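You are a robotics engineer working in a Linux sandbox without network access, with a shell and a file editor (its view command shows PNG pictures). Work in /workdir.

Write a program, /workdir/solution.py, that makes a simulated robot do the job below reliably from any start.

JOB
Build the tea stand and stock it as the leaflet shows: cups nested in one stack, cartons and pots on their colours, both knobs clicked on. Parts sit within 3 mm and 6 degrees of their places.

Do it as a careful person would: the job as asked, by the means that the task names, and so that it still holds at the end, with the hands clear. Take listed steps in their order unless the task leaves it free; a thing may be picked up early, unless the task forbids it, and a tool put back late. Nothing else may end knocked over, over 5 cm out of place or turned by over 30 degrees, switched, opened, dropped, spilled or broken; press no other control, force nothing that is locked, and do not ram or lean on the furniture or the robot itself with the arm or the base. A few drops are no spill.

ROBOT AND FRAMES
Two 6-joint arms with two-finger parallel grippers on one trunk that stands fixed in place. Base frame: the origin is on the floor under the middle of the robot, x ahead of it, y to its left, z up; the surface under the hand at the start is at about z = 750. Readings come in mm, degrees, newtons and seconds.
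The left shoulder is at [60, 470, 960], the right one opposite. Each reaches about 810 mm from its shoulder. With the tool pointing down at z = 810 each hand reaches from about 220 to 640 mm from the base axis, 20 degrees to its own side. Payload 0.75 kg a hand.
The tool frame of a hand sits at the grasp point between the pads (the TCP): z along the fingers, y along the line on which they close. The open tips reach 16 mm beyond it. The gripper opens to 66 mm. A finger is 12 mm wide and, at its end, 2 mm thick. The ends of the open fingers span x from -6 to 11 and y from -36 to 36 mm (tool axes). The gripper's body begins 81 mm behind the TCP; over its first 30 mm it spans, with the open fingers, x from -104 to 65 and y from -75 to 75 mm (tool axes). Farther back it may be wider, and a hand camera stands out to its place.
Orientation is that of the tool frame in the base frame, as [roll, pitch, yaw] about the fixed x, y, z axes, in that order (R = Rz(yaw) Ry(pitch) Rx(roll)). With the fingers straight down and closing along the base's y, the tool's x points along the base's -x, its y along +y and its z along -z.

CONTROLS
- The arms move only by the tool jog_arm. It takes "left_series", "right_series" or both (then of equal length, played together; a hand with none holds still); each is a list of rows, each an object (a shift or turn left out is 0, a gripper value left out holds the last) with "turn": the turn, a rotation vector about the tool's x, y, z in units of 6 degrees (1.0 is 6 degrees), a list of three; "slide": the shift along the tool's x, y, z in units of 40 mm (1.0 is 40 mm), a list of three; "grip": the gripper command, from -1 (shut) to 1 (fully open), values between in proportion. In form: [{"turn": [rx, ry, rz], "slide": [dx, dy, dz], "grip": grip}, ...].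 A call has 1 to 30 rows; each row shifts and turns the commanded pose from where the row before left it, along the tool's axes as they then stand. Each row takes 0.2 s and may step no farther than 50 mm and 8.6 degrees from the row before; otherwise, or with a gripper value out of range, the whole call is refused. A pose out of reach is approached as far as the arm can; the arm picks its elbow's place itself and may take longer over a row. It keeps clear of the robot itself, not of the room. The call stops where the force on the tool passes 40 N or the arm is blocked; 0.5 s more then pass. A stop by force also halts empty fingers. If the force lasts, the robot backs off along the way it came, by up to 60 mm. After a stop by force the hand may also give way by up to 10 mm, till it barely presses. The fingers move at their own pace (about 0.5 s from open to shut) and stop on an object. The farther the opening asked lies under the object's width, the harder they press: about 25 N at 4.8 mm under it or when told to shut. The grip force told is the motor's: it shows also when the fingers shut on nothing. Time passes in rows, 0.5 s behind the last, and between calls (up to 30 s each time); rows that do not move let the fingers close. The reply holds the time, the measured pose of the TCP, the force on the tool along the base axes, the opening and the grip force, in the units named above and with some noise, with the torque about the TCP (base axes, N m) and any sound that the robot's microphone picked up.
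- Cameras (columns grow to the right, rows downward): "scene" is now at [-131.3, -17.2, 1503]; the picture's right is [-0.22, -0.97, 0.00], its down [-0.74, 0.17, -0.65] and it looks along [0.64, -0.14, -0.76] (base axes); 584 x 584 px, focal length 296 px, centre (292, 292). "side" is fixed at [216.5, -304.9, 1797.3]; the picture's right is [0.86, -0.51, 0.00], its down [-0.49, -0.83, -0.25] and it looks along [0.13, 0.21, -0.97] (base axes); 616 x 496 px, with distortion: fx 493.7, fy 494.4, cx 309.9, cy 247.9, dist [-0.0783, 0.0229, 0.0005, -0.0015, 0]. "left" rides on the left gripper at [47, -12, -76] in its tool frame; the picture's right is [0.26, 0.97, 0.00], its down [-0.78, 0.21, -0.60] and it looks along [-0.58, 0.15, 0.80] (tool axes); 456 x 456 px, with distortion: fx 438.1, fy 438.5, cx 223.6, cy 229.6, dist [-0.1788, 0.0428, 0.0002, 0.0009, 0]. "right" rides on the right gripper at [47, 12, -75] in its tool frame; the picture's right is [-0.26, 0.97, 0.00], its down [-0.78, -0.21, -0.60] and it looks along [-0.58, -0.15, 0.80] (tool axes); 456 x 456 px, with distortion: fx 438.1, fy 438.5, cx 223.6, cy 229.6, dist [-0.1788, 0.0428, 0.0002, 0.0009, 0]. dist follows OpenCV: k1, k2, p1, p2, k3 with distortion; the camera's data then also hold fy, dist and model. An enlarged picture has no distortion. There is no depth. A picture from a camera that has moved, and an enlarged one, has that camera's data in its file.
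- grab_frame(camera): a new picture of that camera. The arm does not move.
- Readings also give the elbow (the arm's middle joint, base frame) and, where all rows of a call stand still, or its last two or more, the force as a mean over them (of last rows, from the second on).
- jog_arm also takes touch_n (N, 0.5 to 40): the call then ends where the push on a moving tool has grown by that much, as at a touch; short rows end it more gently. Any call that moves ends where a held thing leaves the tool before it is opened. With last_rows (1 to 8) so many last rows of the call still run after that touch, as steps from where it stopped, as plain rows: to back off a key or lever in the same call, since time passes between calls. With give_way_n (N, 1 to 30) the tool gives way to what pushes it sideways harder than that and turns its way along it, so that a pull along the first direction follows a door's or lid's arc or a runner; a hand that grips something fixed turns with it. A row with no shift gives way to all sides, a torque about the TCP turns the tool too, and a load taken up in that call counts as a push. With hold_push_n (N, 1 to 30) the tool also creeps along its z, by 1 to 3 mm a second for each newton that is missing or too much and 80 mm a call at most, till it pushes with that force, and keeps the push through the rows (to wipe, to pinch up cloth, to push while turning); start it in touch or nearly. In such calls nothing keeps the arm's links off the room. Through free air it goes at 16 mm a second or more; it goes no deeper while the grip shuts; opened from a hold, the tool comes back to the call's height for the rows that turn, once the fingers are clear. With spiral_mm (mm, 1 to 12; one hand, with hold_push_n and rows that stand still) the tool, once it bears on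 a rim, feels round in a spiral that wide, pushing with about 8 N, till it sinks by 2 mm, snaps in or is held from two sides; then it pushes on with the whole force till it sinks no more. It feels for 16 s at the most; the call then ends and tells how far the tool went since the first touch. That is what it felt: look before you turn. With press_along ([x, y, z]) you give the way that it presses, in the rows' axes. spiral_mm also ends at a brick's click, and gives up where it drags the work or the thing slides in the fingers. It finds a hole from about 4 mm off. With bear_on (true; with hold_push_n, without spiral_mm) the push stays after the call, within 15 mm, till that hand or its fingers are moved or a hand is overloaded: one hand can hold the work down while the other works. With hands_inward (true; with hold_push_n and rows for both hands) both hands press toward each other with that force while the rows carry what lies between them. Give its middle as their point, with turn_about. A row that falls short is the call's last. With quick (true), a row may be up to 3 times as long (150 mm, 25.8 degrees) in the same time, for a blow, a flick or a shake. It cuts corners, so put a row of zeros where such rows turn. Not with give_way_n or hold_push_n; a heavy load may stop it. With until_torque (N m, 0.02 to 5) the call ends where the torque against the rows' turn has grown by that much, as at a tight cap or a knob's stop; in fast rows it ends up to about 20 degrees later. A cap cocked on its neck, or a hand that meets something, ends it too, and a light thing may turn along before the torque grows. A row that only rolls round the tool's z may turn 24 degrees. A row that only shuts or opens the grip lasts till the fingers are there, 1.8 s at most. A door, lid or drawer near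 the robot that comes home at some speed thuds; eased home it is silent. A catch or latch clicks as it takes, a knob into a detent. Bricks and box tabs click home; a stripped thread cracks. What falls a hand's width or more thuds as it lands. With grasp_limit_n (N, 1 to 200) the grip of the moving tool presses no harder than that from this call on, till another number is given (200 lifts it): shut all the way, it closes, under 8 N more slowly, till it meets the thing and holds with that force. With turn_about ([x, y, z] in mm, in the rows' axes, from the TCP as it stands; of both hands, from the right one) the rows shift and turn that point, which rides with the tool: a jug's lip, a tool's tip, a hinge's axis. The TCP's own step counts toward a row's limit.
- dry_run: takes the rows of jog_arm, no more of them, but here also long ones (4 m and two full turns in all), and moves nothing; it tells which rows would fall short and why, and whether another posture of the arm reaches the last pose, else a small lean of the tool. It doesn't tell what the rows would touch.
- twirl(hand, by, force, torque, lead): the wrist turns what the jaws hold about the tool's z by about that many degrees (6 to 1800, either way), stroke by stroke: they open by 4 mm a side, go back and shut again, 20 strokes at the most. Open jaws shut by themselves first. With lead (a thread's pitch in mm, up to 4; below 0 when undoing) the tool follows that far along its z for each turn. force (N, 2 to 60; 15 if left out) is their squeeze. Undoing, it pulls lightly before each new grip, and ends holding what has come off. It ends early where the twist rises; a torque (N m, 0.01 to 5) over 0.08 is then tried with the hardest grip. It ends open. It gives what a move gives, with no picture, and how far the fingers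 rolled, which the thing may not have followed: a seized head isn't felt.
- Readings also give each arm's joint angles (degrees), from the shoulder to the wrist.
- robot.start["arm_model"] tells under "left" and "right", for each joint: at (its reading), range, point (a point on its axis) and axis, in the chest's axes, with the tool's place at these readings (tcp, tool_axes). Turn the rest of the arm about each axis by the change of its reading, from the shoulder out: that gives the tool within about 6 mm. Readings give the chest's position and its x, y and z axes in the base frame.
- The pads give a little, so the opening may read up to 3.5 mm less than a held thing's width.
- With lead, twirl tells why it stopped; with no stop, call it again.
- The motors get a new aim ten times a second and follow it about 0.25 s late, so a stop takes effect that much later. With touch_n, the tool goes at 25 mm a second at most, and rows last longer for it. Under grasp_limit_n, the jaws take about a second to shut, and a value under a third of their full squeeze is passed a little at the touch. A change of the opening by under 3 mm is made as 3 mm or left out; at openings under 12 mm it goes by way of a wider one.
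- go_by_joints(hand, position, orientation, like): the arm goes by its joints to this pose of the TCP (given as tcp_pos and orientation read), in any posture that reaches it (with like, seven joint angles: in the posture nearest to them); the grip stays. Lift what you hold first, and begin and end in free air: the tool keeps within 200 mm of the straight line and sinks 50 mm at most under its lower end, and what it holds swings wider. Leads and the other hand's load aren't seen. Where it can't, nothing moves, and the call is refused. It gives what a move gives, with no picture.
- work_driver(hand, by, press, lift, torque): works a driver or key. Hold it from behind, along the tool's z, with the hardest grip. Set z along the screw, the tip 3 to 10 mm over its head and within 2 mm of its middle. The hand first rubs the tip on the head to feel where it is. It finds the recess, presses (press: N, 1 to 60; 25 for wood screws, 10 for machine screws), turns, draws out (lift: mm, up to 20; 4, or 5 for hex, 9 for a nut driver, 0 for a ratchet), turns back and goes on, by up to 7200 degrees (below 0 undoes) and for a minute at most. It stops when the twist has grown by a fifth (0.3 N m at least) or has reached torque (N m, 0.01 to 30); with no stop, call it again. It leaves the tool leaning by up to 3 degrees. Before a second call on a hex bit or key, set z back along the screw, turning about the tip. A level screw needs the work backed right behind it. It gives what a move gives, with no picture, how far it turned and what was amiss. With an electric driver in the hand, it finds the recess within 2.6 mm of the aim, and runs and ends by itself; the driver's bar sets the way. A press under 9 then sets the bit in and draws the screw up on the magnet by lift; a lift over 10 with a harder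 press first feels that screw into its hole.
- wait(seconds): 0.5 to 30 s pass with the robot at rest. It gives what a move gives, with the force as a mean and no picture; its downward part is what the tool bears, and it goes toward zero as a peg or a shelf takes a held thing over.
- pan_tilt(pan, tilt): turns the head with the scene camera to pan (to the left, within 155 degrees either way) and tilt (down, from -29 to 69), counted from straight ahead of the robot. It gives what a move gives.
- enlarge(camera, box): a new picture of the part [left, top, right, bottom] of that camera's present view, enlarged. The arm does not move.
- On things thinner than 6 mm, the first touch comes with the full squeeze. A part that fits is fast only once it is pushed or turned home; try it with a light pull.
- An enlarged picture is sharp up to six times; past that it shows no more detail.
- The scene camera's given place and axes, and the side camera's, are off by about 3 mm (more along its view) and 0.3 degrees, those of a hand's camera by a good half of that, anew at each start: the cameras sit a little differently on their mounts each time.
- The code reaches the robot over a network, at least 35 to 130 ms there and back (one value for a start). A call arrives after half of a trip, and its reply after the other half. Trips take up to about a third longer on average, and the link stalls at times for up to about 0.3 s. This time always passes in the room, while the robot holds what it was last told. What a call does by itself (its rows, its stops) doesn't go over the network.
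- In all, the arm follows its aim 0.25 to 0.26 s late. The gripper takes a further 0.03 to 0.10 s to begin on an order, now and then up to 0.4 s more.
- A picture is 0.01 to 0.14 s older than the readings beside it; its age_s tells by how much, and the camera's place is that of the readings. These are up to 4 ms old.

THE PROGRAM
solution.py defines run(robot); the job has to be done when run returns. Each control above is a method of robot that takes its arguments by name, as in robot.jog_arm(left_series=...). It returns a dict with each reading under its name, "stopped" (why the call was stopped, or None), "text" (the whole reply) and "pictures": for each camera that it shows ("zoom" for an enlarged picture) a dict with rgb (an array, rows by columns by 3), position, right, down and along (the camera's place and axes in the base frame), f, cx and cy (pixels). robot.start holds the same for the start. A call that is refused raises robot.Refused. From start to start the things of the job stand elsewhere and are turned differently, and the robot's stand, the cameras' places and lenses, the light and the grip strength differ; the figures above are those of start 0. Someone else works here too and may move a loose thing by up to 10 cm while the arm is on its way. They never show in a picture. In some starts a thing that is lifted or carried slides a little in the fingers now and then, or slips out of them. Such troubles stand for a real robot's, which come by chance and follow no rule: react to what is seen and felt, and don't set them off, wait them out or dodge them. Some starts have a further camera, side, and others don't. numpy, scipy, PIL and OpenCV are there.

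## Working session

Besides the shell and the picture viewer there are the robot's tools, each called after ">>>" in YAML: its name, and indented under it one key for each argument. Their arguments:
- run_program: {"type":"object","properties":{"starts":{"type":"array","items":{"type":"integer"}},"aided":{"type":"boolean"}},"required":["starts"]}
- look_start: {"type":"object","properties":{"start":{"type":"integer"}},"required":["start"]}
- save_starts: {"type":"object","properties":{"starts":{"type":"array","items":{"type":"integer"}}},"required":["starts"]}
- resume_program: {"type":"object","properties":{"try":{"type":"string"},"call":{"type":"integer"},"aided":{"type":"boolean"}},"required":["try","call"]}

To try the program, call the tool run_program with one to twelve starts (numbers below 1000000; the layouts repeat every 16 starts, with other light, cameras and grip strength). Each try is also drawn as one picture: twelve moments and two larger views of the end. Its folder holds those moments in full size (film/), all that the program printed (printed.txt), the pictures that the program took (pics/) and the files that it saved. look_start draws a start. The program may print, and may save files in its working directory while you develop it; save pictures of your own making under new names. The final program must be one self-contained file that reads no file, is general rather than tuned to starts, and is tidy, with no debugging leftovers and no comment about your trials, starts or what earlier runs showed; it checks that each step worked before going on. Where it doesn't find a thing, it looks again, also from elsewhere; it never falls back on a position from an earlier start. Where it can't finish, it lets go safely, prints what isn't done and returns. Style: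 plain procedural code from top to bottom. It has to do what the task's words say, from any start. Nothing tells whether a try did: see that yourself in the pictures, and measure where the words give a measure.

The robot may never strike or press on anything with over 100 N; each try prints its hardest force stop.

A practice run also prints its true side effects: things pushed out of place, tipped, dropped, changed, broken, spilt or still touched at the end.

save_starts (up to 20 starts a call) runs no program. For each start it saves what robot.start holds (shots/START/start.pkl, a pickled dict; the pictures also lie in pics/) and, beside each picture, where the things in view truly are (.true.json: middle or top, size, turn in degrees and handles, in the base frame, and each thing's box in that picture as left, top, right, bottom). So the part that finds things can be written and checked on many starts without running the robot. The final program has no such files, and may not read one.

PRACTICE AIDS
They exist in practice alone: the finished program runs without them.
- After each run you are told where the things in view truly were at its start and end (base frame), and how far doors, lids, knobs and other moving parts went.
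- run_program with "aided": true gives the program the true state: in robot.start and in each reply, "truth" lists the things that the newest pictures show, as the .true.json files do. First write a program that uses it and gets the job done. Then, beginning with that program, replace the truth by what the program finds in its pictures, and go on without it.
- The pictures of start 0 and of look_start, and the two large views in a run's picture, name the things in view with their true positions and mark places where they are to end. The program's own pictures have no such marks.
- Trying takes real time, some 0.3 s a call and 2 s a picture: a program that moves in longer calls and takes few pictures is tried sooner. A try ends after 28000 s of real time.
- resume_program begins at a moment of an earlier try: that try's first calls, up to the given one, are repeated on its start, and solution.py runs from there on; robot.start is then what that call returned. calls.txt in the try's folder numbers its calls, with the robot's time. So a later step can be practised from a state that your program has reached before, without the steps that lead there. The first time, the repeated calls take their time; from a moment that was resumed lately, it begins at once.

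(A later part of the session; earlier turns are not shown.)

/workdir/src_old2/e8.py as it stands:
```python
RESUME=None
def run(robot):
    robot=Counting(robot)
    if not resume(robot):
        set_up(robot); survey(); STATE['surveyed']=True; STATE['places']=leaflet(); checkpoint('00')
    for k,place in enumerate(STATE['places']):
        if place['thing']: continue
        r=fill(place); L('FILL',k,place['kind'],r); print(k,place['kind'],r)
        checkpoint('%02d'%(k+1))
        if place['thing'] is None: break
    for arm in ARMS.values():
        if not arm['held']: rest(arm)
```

```bash
cd /workdir; cat src/80_job.py src/wrap.py src/e8.py
```

```text
# ---------------------------------------------------------------- the job

def tray_point(arm, point):
    """A point in the tray's axes, with x counted toward this arm's side."""
    return apply(where(THINGS["tray"]), np.multiply(point, (-arm["side"], 1, 1)))


def go_and_see(arm, eye, target):
    T = viewpoint(arm, eye, target)
    arm["resting"] = False
    if T is None or not travel(arm, T):
        return []
    view = take(arm["name"])
    return [frozen(view)] if observe([view]) else []


def rest(arm):
    """Takes a hand aside, to where its camera sees the stand."""
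    if not arm["resting"]:
        set_opening(arm, 66)
        go_and_see(arm, tray_point(arm, (470, -150, 330)), apply(where(THINGS["base"]), (0, 0, 50)))
        arm["resting"] = True


def search_table():
    """Looks from all sides for the loose things that are not known."""
    views = []
    for arm in ARMS.values():
        rest(other(arm))
        for eye, target in SURVEY_LOOKS:
            views += go_and_see(arm, tray_point(arm, eye), tray_point(arm, target))
        rest(arm)
    scene = table_views()
    forget_moved(observe(scene))
    views += [frozen(view) for view in scene]
    for view in views:
        explain(view)
    for kinds in 2 * (("cup",), CARTONS, POTS, ("knob",), ("rail",)):
        for thing in THINGS.values():
            if thing["kind"] in kinds and not thing["known"]:
                find(thing, views)


def survey():
    """Finds all parts, and the errors of both arms. Returns whether the kit was found."""
    for arm in ARMS.values():
        travel(arm, tool_pose((300, arm["side"] * 520, 1080), -UP, (-1, 0, 0)))
    if not find_kit():
        return False
    search_table()
    return True


def set_up(robot):
    start = robot.start
    STATE.update(robot=robot, wide=start["pictures"])
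    STATE["scene"] = frame(np.eye(4), frame(stated_pose(start["pictures"]["scene"])), (3, 3, 5, 0.3, 0.3, 0.3))
    for hand in ("left", "right"):
        set_up_arm(start, hand)
    note_reply(start)
    set_up_things()


def leaflet():
    """The places on the stand, in the order in which they are filled."""
    base, places = THINGS["base"], []
    way, floor = np.sign(base["T"][0, 0]), DECK - RECESS_DEPTH

    def add(kind, T, gates, drop=0.0, below=()):
        places.append(frame(T, base, kind=kind, nominal=T, gates=gates, drop=drop, below=below, thing=None))

    for side in (way, -way):
        add("wall", flat(0, side * WALL_Y, DECK - GROOVE_DEPTH), (GROOVE_DEPTH,))
    for side in (-way, way):
        add("divider", flat(side * DIVIDER_X, 0, DECK, 90), (48, 23.5))
    for colour in CARTONS[::int(way)] + POTS[::int(way)]:
        add(colour, flat(POCKET_X[colour], 0, floor, 90), (RECESS_DEPTH,))
    add("cup", flat(CUP_X, 0, floor), (RECESS_DEPTH,))
    for number in range(1, 5):
        add("cup", flat(CUP_X, 0, floor + number * CUP_PITCH), (), below=places[-1:])
    for side in (-way, way):
        add("panel", flat(side * PANEL_X, 0, DECK, 90), (48, 23.5))
    panels = places[-2:]
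    add("rail", flat(0, 0, DECK + 135), (22,), below=panels)
    for panel in panels[::-1]:
        add("knob", flat(panel["T"][0, 3], 0, DECK + 145), (12,), below=[panel])
    return places


def sits(thing, place):
    """Whether a thing is where its place is, well within what the job allows."""
    misses = np.array([difference(T, where(thing)) for T in twins(thing, where(THINGS["base"]) @ place["nominal"])])
    return bool((norm(misses[:, :3], axis=1) < 2.7).any() and norm(misses[:, 3:5], axis=1).min() < 4.5
                and (thing["shape"]["round"] or abs(misses[:, 5]).min() < 4.5))


def stop_at(thing, T):
    """A place on the table at which a thing is set down for a while."""
    tray = THINGS["tray"]
    return frame(inverse(where(tray)) @ T, tray, kind="stop", below=(),
                 gates=(11,) if thing["kind"] in PLATES else (), drop=10.0 if thing["kind"] == "rail" else 0.0)


def relay(thing, land, sources, targets):
    """The plan that brings a thing to a free place from which it can be taken on to its own, or None."""
    plan = plan_relay(thing, sources, targets, land)
    return plan and dict(plan, cost=plan["cost"] + (10 if thing["kind"] == "wall" else 2), thing=thing, place=stop_at(thing, plan["end"]))


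def choose(place):
    """The thing and the plan by which a place is best filled, or a thing is brought nearer to it."""
    things = [t for t in known_things() if t["kind"] == place["kind"] and not t["done"]]
    things = [t for t in things if t["on"] is THINGS["base"]] or things
    ends = [sites_for(thing, where(place)) for thing in things]
    plans = [dict(plan, thing=thing, place=place) for thing, (_, *sites) in zip(things, ends) if (plan := plan_direct(*sites))]
    for thing, sites in zip(things, ends):
        if min((plan["cost"] for plan in plans), default=np.inf) > 6 and (plan := relay(thing, *sites)):
            plans.append(plan)
    return min(plans, key=lambda plan: plan["cost"], default=None)


def look_after(arm, thing, place):
    """Finds how a thing stands that has been let go at a place."""
    put(thing, where(place), place["on"], (1, 1, 0.6, 0.8, 0.8, 1))
    loosen(THINGS["base"], (1, 1, 0, 0, 0, 0.3))
    views = views_of(arm, surroundings(thing, where(place)))
    guesses = [thing["T"] @ pose((0, 0, z), turn(lean)) for z in (2, 8) for lean in ((0, 0, 0), (6, 0, 0), (-6, 0, 0), (0, 6, 0), (0, -6, 0))]
    thing["known"] = observe_anew(views, thing, thing, guesses, (4, 4, 3, 3, 3, 3)) > 0.3


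def carry(plan):
    """Takes a thing to the end of its plan, or else back to where it was, and lets it go. Returns whether it is seen at the end."""
    arm, thing, place = plan["arm"], plan["thing"], plan["place"]
    place["T"] = inverse(where(place["on"])) @ plan["end"]
    follow(place)
    rest(other(arm))
    origin = stop_at(thing, plan["start"]) if thing["on"] is THINGS["tray"] else place
    if not (pick(arm, thing, plan) and seat(arm, place)) and holds(arm):
        place = origin
        if not seat(arm, place) and holds(arm):
            lower_held(arm, place, (0, 0, -1))
    if holds(arm):
        let_go(arm, place["on"])
        look_after(arm, thing, place)
        return thing["known"] and place is plan["place"]
    if arm["held"]:
        let_go(arm, THINGS["tray"])
        thing["known"] = False
    return False


def fill(place):
    """Brings a part to its place. Returns whether it sits there."""
    for _ in range(7):
        if len(known_things()) < len(THINGS):
            search_table()
        plan = choose(place)
        if plan and carry(plan) and plan["place"] is place and sits(plan["thing"], place):
            plan["thing"]["done"], place["thing"] = True, plan["thing"]
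            return True
    return False


def move_rail_aside(place):
    """Takes the rail from behind the base while the hands can still reach it there."""
    rail = THINGS["rail"]
    plan = relay(rail, *sites_for(rail, where(place)))
    return plan is not None and carry(plan)



# ======================================== development only
import pickle,time,os,glob,functools
np.set_printoptions(precision=2,suppress=True,linewidth=200)
DEV=dict(n=0,calls=0,log=None,pics=True,truth={},moves=[])
def L(*a):
    if DEV['log'] is None: DEV['log']=open('log.txt','w')
    print('[%d t%.0f c%.0f]'%(DEV['calls'],STATE.get('reply',{}).get('time_s',0),time.process_time()),*a,file=DEV['log'],flush=True)
class Counting:
    def __init__(s,r): s.r=r; s.start=r.start; s.Refused=r.Refused
    def __getattr__(s,k):
        f=getattr(s.r,k)
        def g(**kw):
            DEV['calls']+=1
            r=f(**kw)
            snd=[l for l in r.get('text','').split('\n') if any(w in l.lower() for w in ('sound','heard','click','thud'))]
            if snd: L('SOUND',snd,[(a,b) for a,b in r.items() if 'sound' in a])
            if k=='enlarge' and DEV['calls']<12: L('KEYS',list(r))
            if r.get('truth'): DEV['truth']=r['truth']
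            return r
        return g
def draw(view,groups):
    im=view['rgb'].astype(np.float32); gain=230/np.percentile(im[::4,::4],98)
    im=(255*np.clip(im*gain/255,0,1)**.85).astype(np.uint8)
    for g in groups:
        if g['view'] is view:
            for p,ok in zip(g['pixels'],g['good']):
                cv2.circle(im,tuple(np.round((p-.5)*16).astype(int).tolist()),14,(0,255,0) if ok else (255,0,255),-1,cv2.LINE_AA,4)
    return cv2.resize(im,(520,520),interpolation=cv2.INTER_AREA) if im.shape[0]>520 else cv2.copyMakeBorder(im,0,520-im.shape[0],0,520-im.shape[1],0)
def rel(t,to=None):
    D=inverse(where(THINGS['base']) if to is None else to)@where(t); return np.r_[D[:3,3],turn_vector(D[:3,:3])]
def at():
    a=DEV.get('arm'); p=DEV.get('place')
    return rel(a['held'],where(p)) if a and p and a['held'] else ''
_observe=observe
def observe(views,things=None):
    if DEV.get('in'): return _observe(views,things)
    DEV['in']=True
    before={h:where(a['tool']) for h,a in ARMS.items()}; held={h:inverse(before[h])@where(a['held']) for h,a in ARMS.items() if a['held']}
    B=where(THINGS['base']); a0=at(); snapshot('s%03d.pkl'%(DEV['n']+1),[v['camera'] for v in views])
    try: G=_observe(views,things)
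    finally: DEV['in']=False
    DEV['n']+=1
    if DEV['pics']: cv2.imwrite('v%03d.jpg'%DEV['n'],np.hstack([draw(v,G) for v in views])[...,::-1])
    h=views[-1]['camera']; txt=''
    if h in ARMS:
        txt='corr %.1f'%norm(difference(before[h],where(ARMS[h]['tool']))[:3])
        if h in held:
            sl=difference(held[h],inverse(where(ARMS[h]['tool']))@where(ARMS[h]['held']))
            txt+=' %s %s %.2f%s at %s'%('slip' if norm(sl[:3])<2.5 and norm(sl[3:])<3 else 'SLIDE',sl.round(1),agreement(G,ARMS[h]['held'])[0],[agreement(G,ARMS[h]['held'],v)[1] for v in views],at())
    db=difference(B,where(THINGS['base']))
    if norm(db)>1: txt+=' base %s'%db.round(1)
    poor=[(t['name'],round(s,2),round(n/max(s,.01))) for t in known_things() for s,n in [agreement(G,t)] if s<.5 and sum(len(g['good']) for g in G if g['thing'] is t)>15]
    L('look',DEV['n'],' '.join('%s%.2f'%(v['camera'][0],agreement(G,view=v)[0]) for v in views),txt,'POOR %s'%str(poor).replace('np.float64','') if poor else '')
    return G
_jog=jog
def jog(arm,aims,stride=30.0,**o):
    a=arm['aim']; b=where(arm['tool']); q0=arm['q']; r=_jog(arm,aims,stride,**o); T=where(arm['tool'])
    L('    jog',arm['name'][0],len(aims),'d',(aims[-1][:3,3]-a[:3,3]).round(1),'mv',(T[:3,3]-b[:3,3]).round(1),'off',(arm['reading'][:3,3]-arm['aim'][:3,3]).round(1),'w',arm['opening'],'F',np.round(STATE['reply'][arm['name']+'_contact_force']).astype(int),'STOP '+r if r else '',at())
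    return r
def logged(name,before=None,after=None):
    f=globals()[name]
    def g(*a,**k):
        if before: before(*a,**k)
        r=f(*a,**k)
        if after: after(r,*a,**k)
        return r
    globals()[name]=g
def describe(p):
    if p is None: return None
    G=p['grasp']['T']
    return '%s %s cost %.1f at %s w%d along %s%s'%(p['thing']['name'],p['arm']['name'],p['cost'],apply(G,PAD).round(),p['grasp']['width'],(p['start']@G)[:3,2],' RELAY %s'%p['place']['T'][:3,3] if p['place']['on'] is THINGS['tray'] else '')
logged('choose',None,lambda r,p,*a:L('PLAN',p['kind'],describe(r)))
logged('pick',lambda *a:DEV.update(place=None),lambda r,arm,t,p:L('PICK',t['name'],r,arm['opening']))
logged('seat',lambda arm,p:DEV.update(arm=arm,place=p),lambda r,arm,p:L('SEAT',r))
logged('enter',None,lambda r,*a:L(' ENTER',a[-1],at()))
logged('lower_held',None,lambda r,arm,p,h,**k:L('  lower',round(float(h[2]),1),r,at()))
logged('let_go',lambda *a:L('  release',at()))
logged('press_home',None,lambda r,*a:L('  PRESS',r,at()))
logged('relay',None,lambda r,*a:L(' relay',describe(r)))
logged('carry',None,lambda r,*a:L('CARRY',r))
logged('rub',None,lambda r,*a:L('  RUB',r,at()))
logged('forget_moved',None,lambda r,*a:r and L('MOVED',[n for n,t in THINGS.items() if not t['known']]))
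logged('travel',None,lambda r,arm,g:r or L('TRAVEL FAILED',difference(where(arm['tool']),g)))
logged('sits',None,lambda r,t,p:L('SITS',t['name'],r,rel(t,where(p))))
logged('search_table',None,lambda r,*a:L('SEARCH missing',[n for n,t in THINGS.items() if not t['known']]))
def snapshot(name,*more):
    "light copy of the state, without shapes"
    S={k:v for k,v in STATE.items() if k not in('robot','wide','reply')}; S['covariance']=S['covariance'].astype(np.float32) if more else S['covariance']
    if not more: S.update(wide=STATE['wide'],reply=STATE['reply'])
    bodies=list(THINGS.values())+[b for a in ARMS.values() for b in bodies_of(a)]; shapes=[b['shape'] for b in bodies]
    for b in bodies: b['shape']={'stretch':b['shape']['stretch']}
    try: pickle.dump((S,FRAMES,ARMS,THINGS,DEV['calls'])+more,open(name,'wb'))
    finally:
        for b,s in zip(bodies,shapes): b['shape']=s
def checkpoint(tag):
    note_reply(STATE['robot'].wait(seconds=.5))
    snapshot('cp_%s.pkl'%tag)
    L('CHECKPOINT',tag)
def resume(robot):
    "state saved at the moment that robot.start shows, or False"
    if robot.start['time_s']<1: return False
    S,F,A,T,calls=pickle.load(open('/workdir/runs/%s/cp_%s.pkl'%RESUME,'rb'))
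    STATE.update(S); FRAMES[:]=F; ARMS.update(A); THINGS.update(T); DEV['calls']=calls
    for th in THINGS.values(): th['shape']=dict(SHAPES[th['kind']],stretch=th['shape'].get('stretch',np.ones(3))); th['play']=EDGE_PLAY.get(th['kind'],.1)
    for a in ARMS.values():
        for b,s in zip(bodies_of(a),FINGER_SHAPES+[palm_shape(a['side']),UPPER_ARM,FOREARM]): b['shape']=s
    old=STATE['places']; new=leaflet()
    for o,n in zip(old,new): o.update({k:v for k,v in n.items() if k not in('thing','below')})
    STATE['robot']=robot
    return True
def run(robot):
    robot=Counting(robot)
    if not resume(robot):
        set_up(robot); survey(); STATE['surveyed']=True; STATE['places']=leaflet(); checkpoint('0a')
    try:
        if not STATE.get('parked'):
            L('PARK',move_rail_aside(STATE['places'][-3])); STATE['parked']=True; checkpoint('00')
        for k,place in enumerate(STATE['places']):
            if place['thing']: continue
            r=fill(place); L('FILL',k,place['kind'],r)
            if not r: print(k,place['kind'],r)
            checkpoint('%02d'%(k+1))
            if place['thing'] is None: break
    except RuntimeError as e: print('ERR',e); L('ERR',e); checkpoint('99')
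    for arm in ARMS.values():
        if not arm['held']: rest(arm)
```

```bash
cd /workdir; cat src/30_vision.py
```

```text
# ---------------------------------------------------------------- cameras

def project(picture, X):
    """Pixels of points that are given in the camera's axes."""
    x, y = X[:, 0] / X[:, 2], X[:, 1] / X[:, 2]
    if "dist" in picture:
        k1, k2, p1, p2, k3 = picture["dist"]
        r2 = np.minimum(x * x + y * y, 1.5)
        gain = 1 + r2 * (k1 + r2 * (k2 + r2 * k3))
        x, y = x * gain + 2 * p1 * x * y + p2 * (r2 + 2 * x * x), y * gain + p1 * (r2 + 2 * y * y) + 2 * p2 * x * y
    return np.c_[picture["f"] * x + picture["cx"], picture.get("fy", picture["f"]) * y + picture["cy"]]


def sight(picture, pixels):
    """Unit rays through pixels, in the camera's axes."""
    focal = np.array([picture["f"], picture.get("fy", picture["f"])])
    rays = np.c_[(pixels - (picture["cx"], picture["cy"])) / focal, np.ones(len(pixels))]
    for _ in range(6 if "dist" in picture else 0):
        rays[:, :2] += (pixels - project(picture, rays)) / focal
    return unit(rays)


def stated_pose(picture):
    return pose(picture["position"], nearest_rotation([picture["right"], picture["down"], picture["along"]]))


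def in_picture(picture, pixels, border=0):
    height, width = picture["rgb"].shape[:2]
    return np.all((pixels > border) & (pixels < (width - border, height - border)), axis=-1)


def read_pixels(image, pixels):
    where = np.ascontiguousarray(pixels - 0.5, np.float32)
    return cv2.remap(image, where, None, cv2.INTER_LINEAR, borderMode=cv2.BORDER_REPLICATE)


# ---------------------------------------------------------------- what is believed about poses
# A frame is a dict with a pose "T", given in the frame that it rides "on" or in the world. All estimated frames
# share one covariance, in which each has a slot of six numbers. A thing is a frame with a "shape".

def frame(T, on=None, sigmas=None, **more):
    f = dict(T=np.array(T, float), on=on, slot=None, **more)
    if sigmas is not None:
        size = len(STATE["covariance"])
        STATE["covariance"] = np.pad(STATE["covariance"], (0, 6))
        f.update(slot=np.arange(size, size + 6), gear=np.eye(6), total=np.zeros(6))
        FRAMES.append(f)
        loosen(f, sigmas)
    return f


def loosen(f, sigmas, keep=1.0):
    """Adds doubt to a frame's pose, keeping the given share of its former error."""
    covariance, slot = STATE["covariance"], f["slot"]
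    covariance[slot] *= keep
    covariance[:, slot] *= keep
    covariance[slot, slot] += np.square(sigmas)


def put(f, T, on, sigmas):
    """Starts a frame anew at a pose in the world."""
    f.update(T=inverse(where(on)) @ T, on=on)
    loosen(f, sigmas, keep=0)


def where(f):
    return np.eye(4) if f is None else where(f["on"]) @ f["T"]


def carriers(f):
    """The estimated frames whose poses move this one, by their slots."""
    found = {} if f["on"] is None else carriers(f["on"])
    return found if f["slot"] is None else {**found, f["slot"][0]: f}


def nudge(change):
    for f in FRAMES:
        f["T"] = f["T"] @ step(f["gear"] @ change[f["slot"]])
        f["total"] = f["total"] + change[f["slot"]]


def remember():
    return STATE["covariance"].copy(), [dict(f) for f in FRAMES]


def restore(memory):
    STATE["covariance"] = memory[0].copy()
    for f, saved in zip(FRAMES, memory[1]):
        f.update(saved)


def motion(f, against, P):
    """How points of a frame move against another, in world axes, with the slots that matter."""
    mine, others = carriers(f), carriers(against)
    slots, columns = [], []
    for key in sorted(set(mine) ^ set(others)):
        carrier, sign = (mine[key], 1) if key in mine else (others[key], -1)
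        F = where(carrier)
        spin = np.radians(np.cross(F[:3, :3].T[None], (P - F[:3, 3])[:, None])).transpose(0, 2, 1)
        columns.append(sign * np.concatenate([np.broadcast_to(F[:3, :3], spin.shape), spin], axis=2) @ carrier["gear"])
        slots.append(carrier["slot"])
    return np.concatenate(columns, axis=2), np.concatenate(slots)


def doubt_of(thing, against):
    """The standard error of a thing's corners against another frame."""
    J, slots = motion(thing, against, apply(where(thing), [thing["shape"]["low"], thing["shape"]["high"]]))
    return np.sqrt(np.einsum("nij,jk,nik->", J, STATE["covariance"][np.ix_(slots, slots)], J) / 2)


# ---------------------------------------------------------------- fitting shapes to the edges in pictures
# A view is a picture with the "frame" of its camera and the bodies of the "robot" at that time.
# A group holds the edge points of one thing in one view.

def outline_points(body, eye):
    """Edge points of a body, with the lines along which its round faces turn away from the eye."""
    points, tangents, edges = [body["points"]], [body["tangents"]], [body["edges"]]
    eye = eye / body["stretch"]
    for solid in body["solids"]:
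        if solid["cone"] and solid["colour"] is not None:
            x, y, radius, slope = solid["cone"]
            z = np.arange(-solid["offsets"][0] + 1, solid["offsets"][1] - 0.9, EDGE_STEP)
            cosine = (radius + slope * eye[2]) / max(np.hypot(eye[0] - x, eye[1] - y), 1e-6)
            for side in (-1, 1) if abs(cosine) < 0.95 and len(z) else ():
                a = np.arctan2(eye[1] - y, eye[0] - x) + side * np.arccos(cosine)
                points.append(np.c_[x + (radius + slope * z) * np.cos(a), y + (radius + slope * z) * np.sin(a), z])
                tangents.append(np.tile(unit([slope * np.cos(a), slope * np.sin(a), 1]), (len(z), 1)))
                edges.append(np.full(len(z), ROUND_EDGE + len(edges)))
    return np.vstack(points) * body["stretch"], np.vstack(tangents) * body["stretch"], np.concatenate(edges)


def known_things():
    return [t for t in THINGS.values() if t["known"]]


def expected_edges(view, things, spacing=5.0):
    """For each thing, the edge points that this view should show, and the change of colour across each."""
    C, bodies = where(view["frame"]), known_things() + view["robot"]
    found = []
    for thing in things:
        M = inverse(C) @ where(thing)
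        points, tangents, edges = outline_points(thing["shape"], inverse(M)[:3, 3])
        X = apply(M, points)
        X[:, 2] = np.maximum(X[:, 2], 1e-3)
        pixels = project(view, X)
        along = project(view, X + 0.1 * tangents @ M[:3, :3].T) - pixels
        pitch = norm(along, axis=1) * 10 * EDGE_STEP
        run = np.floor(np.cumsum(np.minimum(pitch / spacing, 1)))
        keep = in_picture(view, pixels, 5) & (X[:, 2] > 15) & (np.diff(run, prepend=0) > 0)
        keep &= pitch > 0.25 * EDGE_STEP * view["f"] / X[:, 2]
        if keep.any():
            found.append(dict(view=view, thing=thing, points=points[keep], edges=edges[keep], pixels=pixels[keep],
                              across=unit(along[keep])[:, ::-1] * (1, -1), range=norm(X[keep], axis=1)))
    if not found:
        return []
    pixels, across, reach, edges = (np.concatenate([g[key] for g in found]) for key in ("pixels", "across", "range", "edges"))
    aside = np.maximum(0.4, 0.15 * view["f"] / reach)[:, None] * across
    probes = np.vstack([pixels + k * aside + k * (2.2 * across if abs(k) > 1 else 0) / 2 for k in (-1, 1, -2, 2)])
    depth, owner, colour = cast([(b["shape"], where(b)) for b in bodies], C[:3, 3], sight(view, probes) @ C[:3, :3].T)
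    depth, owner, colour = depth.reshape(4, -1), owner.reshape(4, -1), colour.reshape(4, -1, 3)
    index = np.concatenate([np.full(len(g["points"]), [b is g["thing"] for b in bodies].index(True)) for g in found])
    slack = 1.0 + 3 * norm(aside, axis=1) * reach / view["f"]
    slack = np.where(edges >= ROUND_EDGE, slack + 6, slack)
    real = ((owner[:2] == index) & (abs(depth[:2] - reach) < slack)).any(0) & (depth[:2] > reach - slack - 5).all(0)
    change = colour[1] - colour[0]
    with np.errstate(invalid="ignore"):
        size = norm(change, axis=1)
        real &= (size > 0.25) & (norm(colour[2] - colour[0], axis=1) + norm(colour[3] - colour[1], axis=1) < 0.6 * size)
    start = 0
    for group in found:
        part = slice(start, start + len(group["points"]))
        start = part.stop
        group["change"] = change[part] - SHADE * change[part].mean(1, keepdims=True)
        for key in ("points", "edges", "pixels", "across", "range", "change"):
            group[key] = group[key][real[part]]
    return [g for g in found if len(g["points"])]


def locate(group):
    """Sets the pixels of a group's points, and returns how they move with the numbers in its slots."""
    view = group["view"]
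    C = where(view["frame"])
    P = apply(where(group["thing"]), group["points"])
    X = (P - C[:3, 3]) @ C[:3, :3]
    group["pixels"] = project(view, X)
    slope = np.stack([project(view, X + 0.01 * axis) - group["pixels"] for axis in C[:3, :3]], axis=2) * 100
    J, group["slots"] = motion(group["thing"], view["frame"], P)
    return slope @ J


def side_by_side(groups, blocks):
    """One matrix of the groups' blocks, with a column for each slot that any of them has."""
    slots = np.unique(np.concatenate([g["slots"] for g in groups]))
    rows = [np.zeros(block.shape[:-1] + slots.shape) for block in blocks]
    for row, group, block in zip(rows, groups, blocks):
        row[..., np.searchsorted(slots, group["slots"])] = block
    return np.concatenate(rows), slots


def edge_strength(group, pixels, reach, width=1.0):
    """The picture's change of colour of the expected kind, at whole steps of width pixels across each edge point."""
    view, across = group["view"], group["across"]
    if width not in view.setdefault("smooth", {}):
        view["smooth"][width] = cv2.GaussianBlur(view["rgb"].astype(np.float32), (0, 0), 0.7 * width)
    line = pixels[:, None] + width * np.arange(-reach - 1, reach + 2)[None, :, None] * across[:, None]
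    along = (across[:, ::-1] * (1, -1))[:, None]
    profile = sum(read_pixels(view["smooth"][width], line + k * along) for k in (-1.5, 0, 1.5)) / 3
    weights = unit(group["change"]) / (profile.mean(1) + DARK)
    return np.einsum("nsc,nc->ns", profile[:, 2:] - profile[:, :-2], weights) / 2


def find_edges(group, pixels, reach, doubt):
    """For each edge point, how far across it the picture's edge lies, and how clear that edge is (0 to 1)."""
    strength = edge_strength(group, pixels, reach + 1)
    middle, offsets = strength[:, 1:-1], np.arange(-reach, reach + 1)
    peak = (middle >= strength[:, :-2]) & (middle > strength[:, 2:])
    clear = np.clip(middle / (0.03 + 0.08 * norm(group["change"], axis=1))[:, None], 0, 1.5) * peak
    best = (clear * np.exp(-0.5 * (offsets / doubt) ** 2)).argmax(1)
    rows = np.arange(len(best))
    before, at, after = (strength[rows, best + k] for k in range(3))
    fine = np.clip((before - after) / np.minimum(2 * (before - 2 * at + after), -1e-9), -0.5, 0.5)
    return offsets[best] + fine, np.clip((clear[rows, best] - 0.3) / 0.6, 0, 1)


def refine(groups, prior, drift, schedule):
    """Robust least squares on the edges. The drift is the change since the prior. Returns the new covariance."""
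    for doubt in schedule:
        blocks, weights, scales = [], [], []
        for group in groups:
            blocks.append(np.einsum("ni,nij->nj", group["across"], locate(group)))
            miss, clear = find_edges(group, group["pixels"], int(2 * doubt + 1), doubt)
            blur = np.hypot(0.3, group["thing"]["play"] * group["view"]["f"] / group["range"])
            crowd = np.bincount(group["edges"])[group["edges"]]
            group.update(miss=miss, good=(clear > 0.3) & (abs(miss) < 0.5 + 2 * blur))
            weights.append(clear / blur ** 2 / (1 + crowd / 5))
            scales.append(np.hypot(0.5 * doubt, blur))
        J, slots = side_by_side(groups, blocks)
        miss, weight, scale = (np.concatenate(a) for a in ([g["miss"] for g in groups], weights, scales))
        stiffness = np.linalg.inv(prior[np.ix_(slots, slots)])
        change = np.zeros(len(slots))
        for _ in range(4):
            w = weight / (1 + ((miss - J @ change) / scale) ** 2) ** 2
            H = (J.T * w) @ J + stiffness
            change = np.linalg.solve(H, J.T @ (w * miss) - stiffness @ drift[slots])
        gain = prior[:, slots] @ stiffness
        total = gain @ (drift[slots] + change)
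        nudge(total - drift)
        drift[:] = total
    covariance = prior - gain @ (prior[slots] - np.linalg.solve(H, gain.T))
    return (covariance + covariance.T) / 2


def search(groups, covariance, drift, rounds=4, count=480):
    """Moves the frames to where the edges agree best, among poses drawn from the covariance, if these differ much."""
    some = slice(None, None, max(1, sum(len(g["points"]) for g in groups) // 260))
    J, slots = side_by_side(groups, [locate(g)[some] for g in groups])
    root = np.linalg.cholesky(covariance[np.ix_(slots, slots)] + 1e-9 * np.eye(len(slots)))
    J = J @ root
    sizes, axes = np.linalg.eigh(np.einsum("nij,nik->jk", J, J) / len(J))
    sizes, axes = np.sqrt(np.maximum(sizes[-6:], 1e-9)), axes[:, -6:]
    if norm(sizes) < 1.5:
        return False
    J = np.split(J @ axes, np.cumsum([len(g["points"][some]) for g in groups])[:-1])
    random = np.random.default_rng(0)
    leaders, jitter = np.zeros((1, 6)), np.ones(6)
    for width in np.geomspace(np.clip(norm(sizes) / 4, 1.5, 7), 1.2, rounds):
        trials = np.repeat(leaders, count // len(leaders), axis=0)
        trials = np.vstack([leaders, trials + random.normal(size=trials.shape) * jitter])
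        score = -0.004 * sum(len(slope) for slope in J) * (trials ** 2).sum(1)
        for group, slope in zip(groups, J):
            moved = group["pixels"][some] + np.einsum("nij,hj->hni", slope, trials)
            gradient = read_pixels(gradients(group["view"], width), moved)
            wanted = (group["across"][some, :, None] * unit(group["change"][some])[:, None]).reshape(-1, 6)
            wanted = wanted / (0.08 + 0.15 * norm(group["change"][some], axis=1, keepdims=True))
            score += np.tanh(np.einsum("hnc,nc->hn", gradient, wanted.astype(np.float32))).sum(1)
        leaders = trials[np.argsort(-score)[:8]]
        jitter = np.minimum(0.6, 0.6 * width / sizes)
    change = covariance[:, slots] @ np.linalg.solve(root.T, axes @ leaders[0])
    nudge(change)
    drift += change
    return True


def gradients(view, width):
    width = round(width * 2) / 2
    if width not in view.setdefault("gradients", {}):
        smooth = cv2.GaussianBlur(np.log(view["rgb"].astype(np.float32) + DARK), (0, 0), width)
        view["gradients"][width] = np.dstack([cv2.Sobel(smooth, -1, *d, scale=width / 8) for d in ((1, 0), (0, 1))])
    return view["gradients"][width]


def fit(views, things):
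    """Corrects all frames so that the things' edges lie on the pictures' edges. Well known things come first."""
    prior = covariance = STATE["covariance"]
    drift = np.zeros(len(prior))
    groups = [g for view in views for g in expected_edges(view, things)]
    steady = [t for t in things if t is THINGS["tray"] or t["slot"] is not None and doubt_of(t, THINGS["tray"]) < 2.5]
    stages = [[g for g in groups if g["view"] is view and any(g["thing"] is t for t in steady)] for view in views]
    stages += [[g for g in groups if g["thing"] is thing] for thing in things if not any(thing is t for t in steady)]
    done = []
    for stage in stages:
        done += stage
        if stage and (search(stage, covariance, drift) or len(done) == len(stage)):
            covariance = refine(done, prior, drift, (2.5, 1.5))
    groups = [g for view in views for g in expected_edges(view, things)]
    if groups:
        STATE["covariance"] = refine(groups, prior, drift, (2.0, 1.3, 1.0, 0.8))
    return groups


def agreement(groups, thing=None, view=None):
    """The share of expected edge points that were found, and their number."""
    good = [g["good"] for g in groups if (thing is None or g["thing"] is thing) and (view is None or g["view"] is view)]
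    good = np.concatenate(good + [np.zeros(0, bool)])
    return good.sum() / max(len(good), 1), int(good.sum())
```

```bash
cd /workdir; cat src/45_path.py src/50_look.py
```

```text
# ---------------------------------------------------------------- room to move
# A relief holds the height of all that stands on the table, once for each margin by which that is widened.

def relief(without=None):
    heights = np.full(RELIEF_CELLS, TABLE_Z, np.float32)
    for thing in known_things():
        if thing is without or any(thing is arm["held"] for arm in ARMS.values()):
            continue
        T = where(thing)
        for solid in thing["shape"]["solids"]:
            corners = apply(T, solid["corners"])
            cells = (corners[:, :2] - RELIEF_CORNER) / RELIEF_PITCH
            low, high = (np.clip(np.round(c), 0, RELIEF_CELLS).astype(int) for c in (cells.min(0) - 1, cells.max(0) + 2))
            if (high <= low).any():
                continue
            inside = np.zeros(high - low, np.uint8)
            cv2.fillConvexPoly(inside, cv2.convexHull(np.round(16 * (cells - low)[:, ::-1]).astype(np.int32)), 1, shift=4)
            x, y = np.ogrid[low[0]:high[0], low[1]:high[1]]
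            x, y = x * RELIEF_PITCH + RELIEF_CORNER[0] - T[0, 3], y * RELIEF_PITCH + RELIEF_CORNER[1] - T[1, 3]
            top = np.full(inside.shape, corners[:, 2].max())
            for normal, offset in zip(solid["normals"] @ T[:3, :3].T, solid["offsets"]):
                if normal[2] > 0.3:
                    top = np.minimum(top, T[2, 3] + (offset - normal[0] * x - normal[1] * y) / normal[2])
            patch = heights[low[0]:high[0], low[1]:high[1]]
            np.maximum(patch, top * inside, out=patch, casting="unsafe")
    sizes = [2 * round(margin / RELIEF_PITCH) + 1 for margin in MARGINS]
    return np.dstack([cv2.dilate(heights, cv2.getStructuringElement(cv2.MORPH_ELLIPSE, (size, size))) for size in sizes])


def wary_relief():
    """The relief, at least as high all over as the things whose places are not known."""
    tops = [TRAY_Z + THINGS[name]["shape"]["high"][2] for name, _, _ in PARTS if not THINGS[name]["known"]]
    return np.maximum(relief(), max(tops, default=TABLE_Z))


def height_over(land, points):
    """For each margin, how far the lowest of the points is above the relief."""
    cells = np.clip(((points[:, :2] - RELIEF_CORNER) / RELIEF_PITCH + 0.5).astype(int), 0, np.subtract(RELIEF_CELLS, 1))
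    return (points[:, 2:] - land[cells[:, 0], cells[:, 1]]).min(0)


def room(land, points):
    """The gap that the points keep to all things, here and on the way straight up, as far as the largest margin."""
    return np.minimum(height_over(land, points), MARGINS).max()


def finger_points(opening):
    return np.vstack([skin(body) + (0, side * opening / 2, 0) for body, side in zip(FINGER_SHAPES, (1, -1))])


def arm_points(arm, q):
    """Points of the palm and the forearm in a posture."""
    _, _, housing, _, tool = (arm["stand"]["T"] @ link for link in links(arm, q))
    return np.vstack([apply(tool, skin(arm["palm"]["shape"], 7)), apply(housing, skin(FOREARM, 14))])


def carried_points(arm):
    """Points of the fingers and of what they hold, in the tool's axes."""
    held = arm["held"]
    load = [apply(inverse(where(arm["tool"])) @ where(held), skin(held["shape"]))] if held else []
    return np.vstack([finger_points(arm["opening"])] + load)


def raised(arm, q, height):
    """The posture with the tool that much higher, and drawn toward the shoulder if it would be out of reach."""
    T = shifted(links(arm, q)[-1], height * UP)
    upper, fore, hand = arm["lengths"]
    wrist = T[:3, 3] - hand * T[:3, 2]
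    reach_squared = upper ** 2 + fore ** 2 + 2 * upper * fore * np.cos(np.radians(min(q[2], LOW_JOINTS[2] + 6)))
    T[:2, 3] -= wrist[:2] * max(0, 1 - np.sqrt(max(reach_squared - wrist[2] ** 2, 1)) / norm(wrist[:2]))
    return solve_joints(arm, T)


def postures_between(a, b):
    count = int(np.ceil(max(abs(b - a) @ (0.5, 0.5, 0.3, 0.2, 0.2, 0.15), 1)))
    return list(np.linspace(a, b, count + 1)[1:])


def route(arm, goal, land):
    """Three legs of postures, up, across and down, that lead to the goal with the most room."""
    carried, start, found = carried_points(arm), arm["q"], []
    wanted = SAFE_HEIGHT + (10 + 0.3 * abs(apply(arm["grasp"]["T"], PAD)[0]) if arm["held"] else 0)
    for height, extra in itertools.product((0, 30, 60, 100, 150, 200), (0, 80)):
        level = max(tool_at(arm, q)[2, 3] for q in (start, goal)) + height
        first, last = (raised(arm, q, min(level - tool_at(arm, q)[2, 3], 2 * height)) for q in (start, goal))
        first, last = (q if np.isfinite(strain(arm, q)) else end for q, end in ((first, start), (last, goal)))
        middle = raised(arm, (first + last) / 2, extra)
        if not np.isfinite(strain(arm, middle)):
            middle = (first + last) / 2
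        legs = [postures_between(start, first), postures_between(first, middle) + postures_between(middle, last),
                postures_between(last, goal)]
        gaps = [[height_over(land, np.vstack([arm_points(arm, q), apply(tool_at(arm, q), carried)])) for q in leg[::2]]
                for leg in legs]
        lack = max(wanted - min(gap[-1] for gap in gaps[1]), 0) + 10 * max(-min(gap[0] for gap in gaps[0] + gaps[2]), 0)
        found.append((lack, legs))
        if lack == 0:
            break
    return min(found, key=lambda item: item[0])[1]


def travel(arm, goal):
    """Takes the tool over all things to a true pose. Returns whether it got there."""
    q, land = joints_for(arm, goal), wary_relief()
    arm["free"] = []
    for _ in range(3):
        for leg in route(arm, q, land):
            aims = [shifted(aim_for(arm, posture), SAG * UP) for posture in leg]
            if norm(difference(arm["aim"], aims[-1])) > 4 and jog(arm, aims[(len(aims) - 1) % 3::3], 36):
                break
        miss = difference(where(arm["tool"]), goal)
        if norm(miss[:3]) < 20 and norm(miss[3:]) < 6:
            return True
        arm["aim"] = shifted(arm["reading"], SAG * UP)
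    return False


def viewpoint(arm, eye, target):
    """An easy pose of the tool that has its camera at or near the eye, looking at the target."""
    land, found = wary_relief(), []
    homeward = unit((arm["stand"]["T"][:3, 3] - eye) * (1, 1, 0))
    for pull, roll in itertools.product(range(0, 250, 40), range(0, 360, 15)):
        position = eye + pull * homeward
        T = tool_pose(position, target - position, (0.1, 1, 0)) @ flat(0, 0, 0, roll) @ inverse(arm["camera"]["T"])
        q = joints_for(arm, T)
        found.append((strain(arm, q) + pull / 100 + (q[3] / 150) ** 2 + (q[5] / 150) ** 2, T, q))
    for cost, T, q in sorted(found, key=lambda item: item[0]):
        points = np.vstack([arm_points(arm, q), apply(T, carried_points(arm))])
        if np.isfinite(cost) and height_over(land, points)[-1] > SAFE_HEIGHT:
            return T
    return None


# ---------------------------------------------------------------- looking

def take(camera, points=None):
    """A view of a camera: the whole picture, or enlarged so that it just shows the given points."""
    eye, wide = (STATE["scene"] if camera == "scene" else ARMS[camera]["camera"]), STATE["wide"][camera]
    size = np.array(wide["rgb"].shape[1::-1])
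    if points is not None:
        X = apply(inverse(where(eye)), points)
        pixels = project(wide, X[X[:, 2] > 20])
    if points is None or not len(pixels) or np.ptp(pixels, axis=0).max() > 0.8 * size.min():
        reply = STATE["robot"].grab_frame(camera=camera)
    else:
        half = max(np.ptp(pixels, axis=0).max() / 2, size.min() / 11.5)
        middle = np.clip((pixels.min(0) + pixels.max(0)) / 2, half, size - half)
        box = np.r_[np.ceil(middle - half), np.floor(middle + half)].astype(int).tolist()
        reply = STATE["robot"].enlarge(camera=camera, box=box)
    picture = reply["pictures"].get("zoom") or reply["pictures"][camera]
    if "left_tcp_pos" in reply:
        note_reply(reply)
    if camera == "scene":
        eye["on"]["T"] = stated_pose(picture)
    return dict(picture, frame=eye, camera=camera, robot=[body for arm in ARMS.values() for body in bodies_of(arm)])


def frozen(view):
    """A view that stays of use after the robot has moved on."""
    tray = THINGS["tray"]
    return dict(view, frame=frame(inverse(where(tray)) @ where(view["frame"]), tray),
                robot=[frame(where(body), shape=body["shape"]) for body in view["robot"]])


def around(T, x, y, z):
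    """The corners of a box in the axes of a pose."""
    return apply(T, list(itertools.product(x, y, z)))


def observe(views, things=None):
    """Fits the known things and the arms to views taken together, unless the fit turns out a bad one."""
    things = known_things() if things is None else things
    for thing in things:
        loosen(thing, (0.08, 0.08, 0.03, 0.02, 0.02, 0.03))
    fingers = [finger for view in views if view["camera"] in ARMS and "dist" in view for finger in ARMS[view["camera"]]["fingers"]]
    memory = remember()
    groups = fit(views, things + fingers)
    judged = [g for g in groups if g["thing"]["slot"] is not None]
    bad = [view for view in views if agreement(judged, view=view)[0] < 0.35]
    if bad:
        restore(memory)
        rest = [view for view in views if not any(view is b for b in bad)]
        return observe(rest, things) if rest else []
    return groups


def observe_anew(views, thing, f, guesses, sigmas):
    """Observes, and if the thing's edges agree poorly, tries other poses of the frame that carries it.

    Returns the share of its edges that are found in the end."""
    before, found = remember(), []
    share, count = agreement(observe(views), thing)
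    if share > 0.6:
        return share
    after = remember()
    for T in guesses:
        restore(before)
        f["T"] = T
        loosen(f, sigmas)
        found.append((agreement(fit(views, [thing]), thing)[1], f["T"]))
    most, T = max(found, key=lambda item: item[0])
    if most < 1.4 * count + 10:
        restore(after)
        return share
    restore(before)
    f["T"] = T
    loosen(f, np.minimum(sigmas, 1))
    return agreement(observe(views), thing)[0]


def forget_moved(groups):
    """Forgets the loose things that the groups should show and do not. Returns whether there were any."""
    loose = [t for t in known_things() if t["on"] is THINGS["tray"] and t["kind"] != "base"]
    moved = [t for t in loose if sum(len(g["good"]) for g in groups if g["thing"] is t) > 40 and agreement(groups, t)[0] < 0.25]
    for thing in moved:
        thing["known"] = False
    return bool(moved)


# ---------------------------------------------------------------- finding things anywhere on the table

def likeness(logs, colours):
    """How well log colours fit expected ones, from 0 to 1, whatever the shading."""
    gap = logs - colours
    shade, slack = gap.mean(-1), 0.09 + 0.35 * colours.std(-1)
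    return np.exp(-0.5 * (3 * gap.var(-1) / slack ** 2 + (np.maximum(abs(shade) - 0.3, 0) / 0.3) ** 2))


def explain(view, thing=None):
    """Adds coarse cells to a view: their log colours without the cast, how far known things explain them, and their depth.

    With a thing, only the cells that show this newly found thing are renewed."""
    C, things = where(view["frame"]), known_things()
    if thing is None:
        logs = np.log(cv2.resize(view["rgb"], None, fx=1 / CELL, fy=1 / CELL, interpolation=cv2.INTER_AREA) + np.float32(DARK))
        pixels = (np.mgrid[:logs.shape[0], :logs.shape[1]][::-1].reshape(2, -1).T + 0.5) * CELL
        view["rays"] = sight(view, pixels) @ C[:3, :3].T
    depth, owner, colour = cast([(b["shape"], where(b)) for b in ([thing] if thing else things + view["robot"])], C[:3, 3], view["rays"])
    if thing is None:
        gap = logs.reshape(-1, 3) - colour
        teal = np.isfinite(gap[:, 0]) & (colour @ (-1, 0, 1) > 0.25)
        casts = [np.median(gap[part], axis=0) for part in (teal, np.isfinite(gap[:, 0]) & ~teal) if part.sum() > 100]
        view["logs"] = logs - np.float32(np.mean(casts, axis=0) if casts else 0)
        robot = (owner >= len(things)).reshape(logs.shape[:2]).astype(np.uint8)
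        view["depth"] = np.where(cv2.dilate(robot, np.ones((5, 5))), 0, depth.reshape(robot.shape)).astype(np.float32)
        explained = np.nan_to_num(likeness(view["logs"], colour.reshape(logs.shape)), nan=0.7)
        view["explained"] = cv2.dilate(explained.astype(np.float32), np.ones((2, 2)))
    else:
        nearer = depth.reshape(view["depth"].shape) < view["depth"]
        view["depth"][nearer] = depth[nearer.ravel()]
        view["explained"][nearer] = 1


def evidence(view, body):
    """For each cell, how much it speaks for an unknown thing of this shape's colours (up to 1) or against it."""
    match = np.max([likeness(view["logs"], np.log(np.multiply(c, 0.8) + DARK)) for c in body["colours"]], axis=0)
    return ((0.15 + 0.85 * match) * (1 - view["explained"]) - 0.3 * (1 - match) * view["explained"]).astype(np.float32)


def candidates(thing, views, resting, yaws, pitch=4.0):
    """Poses on the tray's plane at which a thing would fill unexplained patches of its colour, with their scores."""
    xs, ys = np.arange(-520, 520, pitch), np.arange(-250, 220, pitch)
    tray, body = where(THINGS["tray"]), thing["shape"]
    levels = np.linspace(0, min(apply(resting, body["corners"])[:, 2].max(), body["height"]), 9)[1::2]
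    reach = np.arange(-int(body["radius"] / pitch) - 4, int(body["radius"] / pitch) + 5) * pitch
    grid = apply(tray, np.stack(np.meshgrid(xs, ys, levels), -1).reshape(-1, 3))
    total, seen = np.zeros((2, len(ys), len(xs) * len(levels)), np.float32)
    for view in views:
        X = apply(inverse(where(view["frame"])), grid).astype(np.float32)
        X[:, 2] = np.maximum(X[:, 2], 1)
        pixels = project(view, X).reshape(len(ys), -1, 2)
        weight = (read_pixels(view["depth"], pixels / CELL) > norm(X, axis=1).reshape(seen.shape) - 8) & in_picture(view, pixels)
        total += weight * read_pixels(evidence(view, body), pixels / CELL)
        seen += weight
    layers = (total / (seen + 0.5)).reshape(len(ys), len(xs), -1)
    scores = np.zeros((len(yaws), len(ys), len(xs)))
    for (turned, yaw), (layer, z) in itertools.product(enumerate(yaws), enumerate(levels)):
        gap = distance_to(body, flat(0, 0, 0, yaw) @ resting, np.dstack(np.meshgrid(reach, reach, z)).reshape(-1, 3))
        inside, outside = gap < 1, (gap > 5) & (gap < 13)
        for image, area, weight in ((layers[..., layer], inside, 1), (np.maximum(layers[..., layer], 0), outside, -0.7)):
            kernel = area.reshape(len(reach), -1) / max(area.sum(), 1)
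            scores[turned] += weight * cv2.filter2D(image, -1, kernel) / len(levels)
    best, turned = scores.max(0), scores.argmax(0)
    found = []
    for row, column in np.argwhere((best == cv2.dilate(best, np.ones((7, 7)))) & (best > 0.08)):
        x, y = xs[column], ys[row]
        floor = 0 if abs(x) < 372 and -190 < y < 130 else TABLE_Z - TRAY_Z
        found.append((best[row, column], tray @ flat(x, y, floor, yaws[turned[row, column]]) @ resting))
    return sorted(found, key=lambda item: -item[0])


def try_pose(thing, T, sigmas, views):
    """Fits a thing from a guessed pose. Returns the share of its edges that the views then show, and their number."""
    put(thing, T, THINGS["tray"], sigmas)
    thing["known"] = True
    return agreement(fit(views, [thing]), thing)


def find(thing, views):
    """Looks in explained views for a thing that stands anywhere on the table. Returns whether it is known now."""
    thing["known"] = False
    yaws = [0] if thing["shape"]["round"] else np.arange(0, 180, 12)
    memory, best, merit = remember(), None, 0.0
    for score, T in candidates(thing, views, np.eye(4), yaws)[:4]:
        if score > merit:
            share, count = try_pose(thing, T, (5, 5, 0.5, 0.2, 0.2, 0.2 if thing["shape"]["round"] else 8), views)
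            if share > 0.45 and count > 8 and score * share > merit:
                best, merit = remember(), score * share
            restore(memory)
    if best:
        restore(best)
        for view in views:
            explain(view, thing)
    return thing["known"]


# ---------------------------------------------------------------- the first survey

def tray_in(view):
    """The pose of the tray by the outline of its colour, or None."""
    logs = np.log(cv2.GaussianBlur(view["rgb"], (0, 0), 1) + np.float32(DARK))
    teal = (logs[..., 1] - logs[..., 0] > 0.25) & (logs[..., 2] - logs[..., 0] > 0.25) & (abs(logs[..., 2] - logs[..., 1]) < 0.35)
    teal = cv2.morphologyEx(teal.astype(np.uint8), cv2.MORPH_OPEN, np.ones((2, 2)), anchor=(0, 0))
    C = where(view["frame"])
    rays = sight(view, np.argwhere(teal)[:, ::-1] + 1.5) @ C[:3, :3].T
    rays = rays[rays[:, 2] < -0.1]
    points = (C[:2, 3] + rays[:, :2] * ((TRAY_Z + 3 - C[2, 3]) / rays[:, 2:])).astype(np.float32)
    for radius in (520, 450, 420) if len(points) > 200 else ():
        centre = np.percentile(points, (3, 97), axis=0).mean(0)
        points = points[norm(points - centre, axis=1) < radius]
        middle, (width, depth), angle = cv2.minAreaRect(points)
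        if abs(max(width, depth) - 744) < 50 and abs(min(width, depth) - 320) < 50:
            return flat(*middle, TRAY_Z, (angle if width > depth else angle + 90) % 180 - 180) @ pose((0, 30, 0))
    return None


def table_views():
    """Three enlarged views of the scene camera that cover the tray and the table round it."""
    tray = where(THINGS["tray"])
    return [take("scene", around(tray, (x - 150, x + 150), (-270, 160), (0, 60))) for x in (-270, 0, 270)]


def set_up_things():
    for name, kind, _ in [("tray", "tray", None)] + PARTS:
        THINGS[name] = frame(np.eye(4), THINGS.get("tray"), np.ones(6), shape=dict(SHAPES[kind], stretch=np.ones(3)),
                             kind=kind, name=name, play=EDGE_PLAY.get(kind, 0.1), known=False, done=False)


def find_kit():
    """Finds the tray, and the wooden parts in their holders. Returns the views of the table, if it has."""
    tray, base = THINGS["tray"], THINGS["base"]
    for head in (None, (0, 50), (-25, 50), (25, 50)):
        if head:
            note_reply(STATE["robot"].pan_tilt(pan=head[0], tilt=head[1]))
        T = tray_in(take("scene"))
        if T is None:
            continue
        put(tray, T, None, (8, 8, 0.1, 0.02, 0.02, 1.2))
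        tray["known"] = True
        holders = [THINGS[name] for name, _, home in PARTS if home is not None]
        for name, _, home in PARTS:
            if home is not None:
                put(THINGS[name], T @ home, tray, (0.8, 0.4, 0.1, 0.4, 0.05, 0.15))
                THINGS[name]["known"] = True
        views = table_views()
        if agreement(observe(views, holders))[0] < 0.5:
            continue
        memory, outcomes = remember(), []
        for yaw in (0, 180):
            share, count = try_pose(base, where(tray) @ flat(0, 0, 0, yaw), (15, 8, 0.1, 0.03, 0.03, 2.5), views)
            outcomes.append((share * count, share, remember()))
            restore(memory)
        _, share, memory = max(outcomes, key=lambda outcome: outcome[0])
        restore(memory)
        if share > 0.5:
            return views
    return []
```

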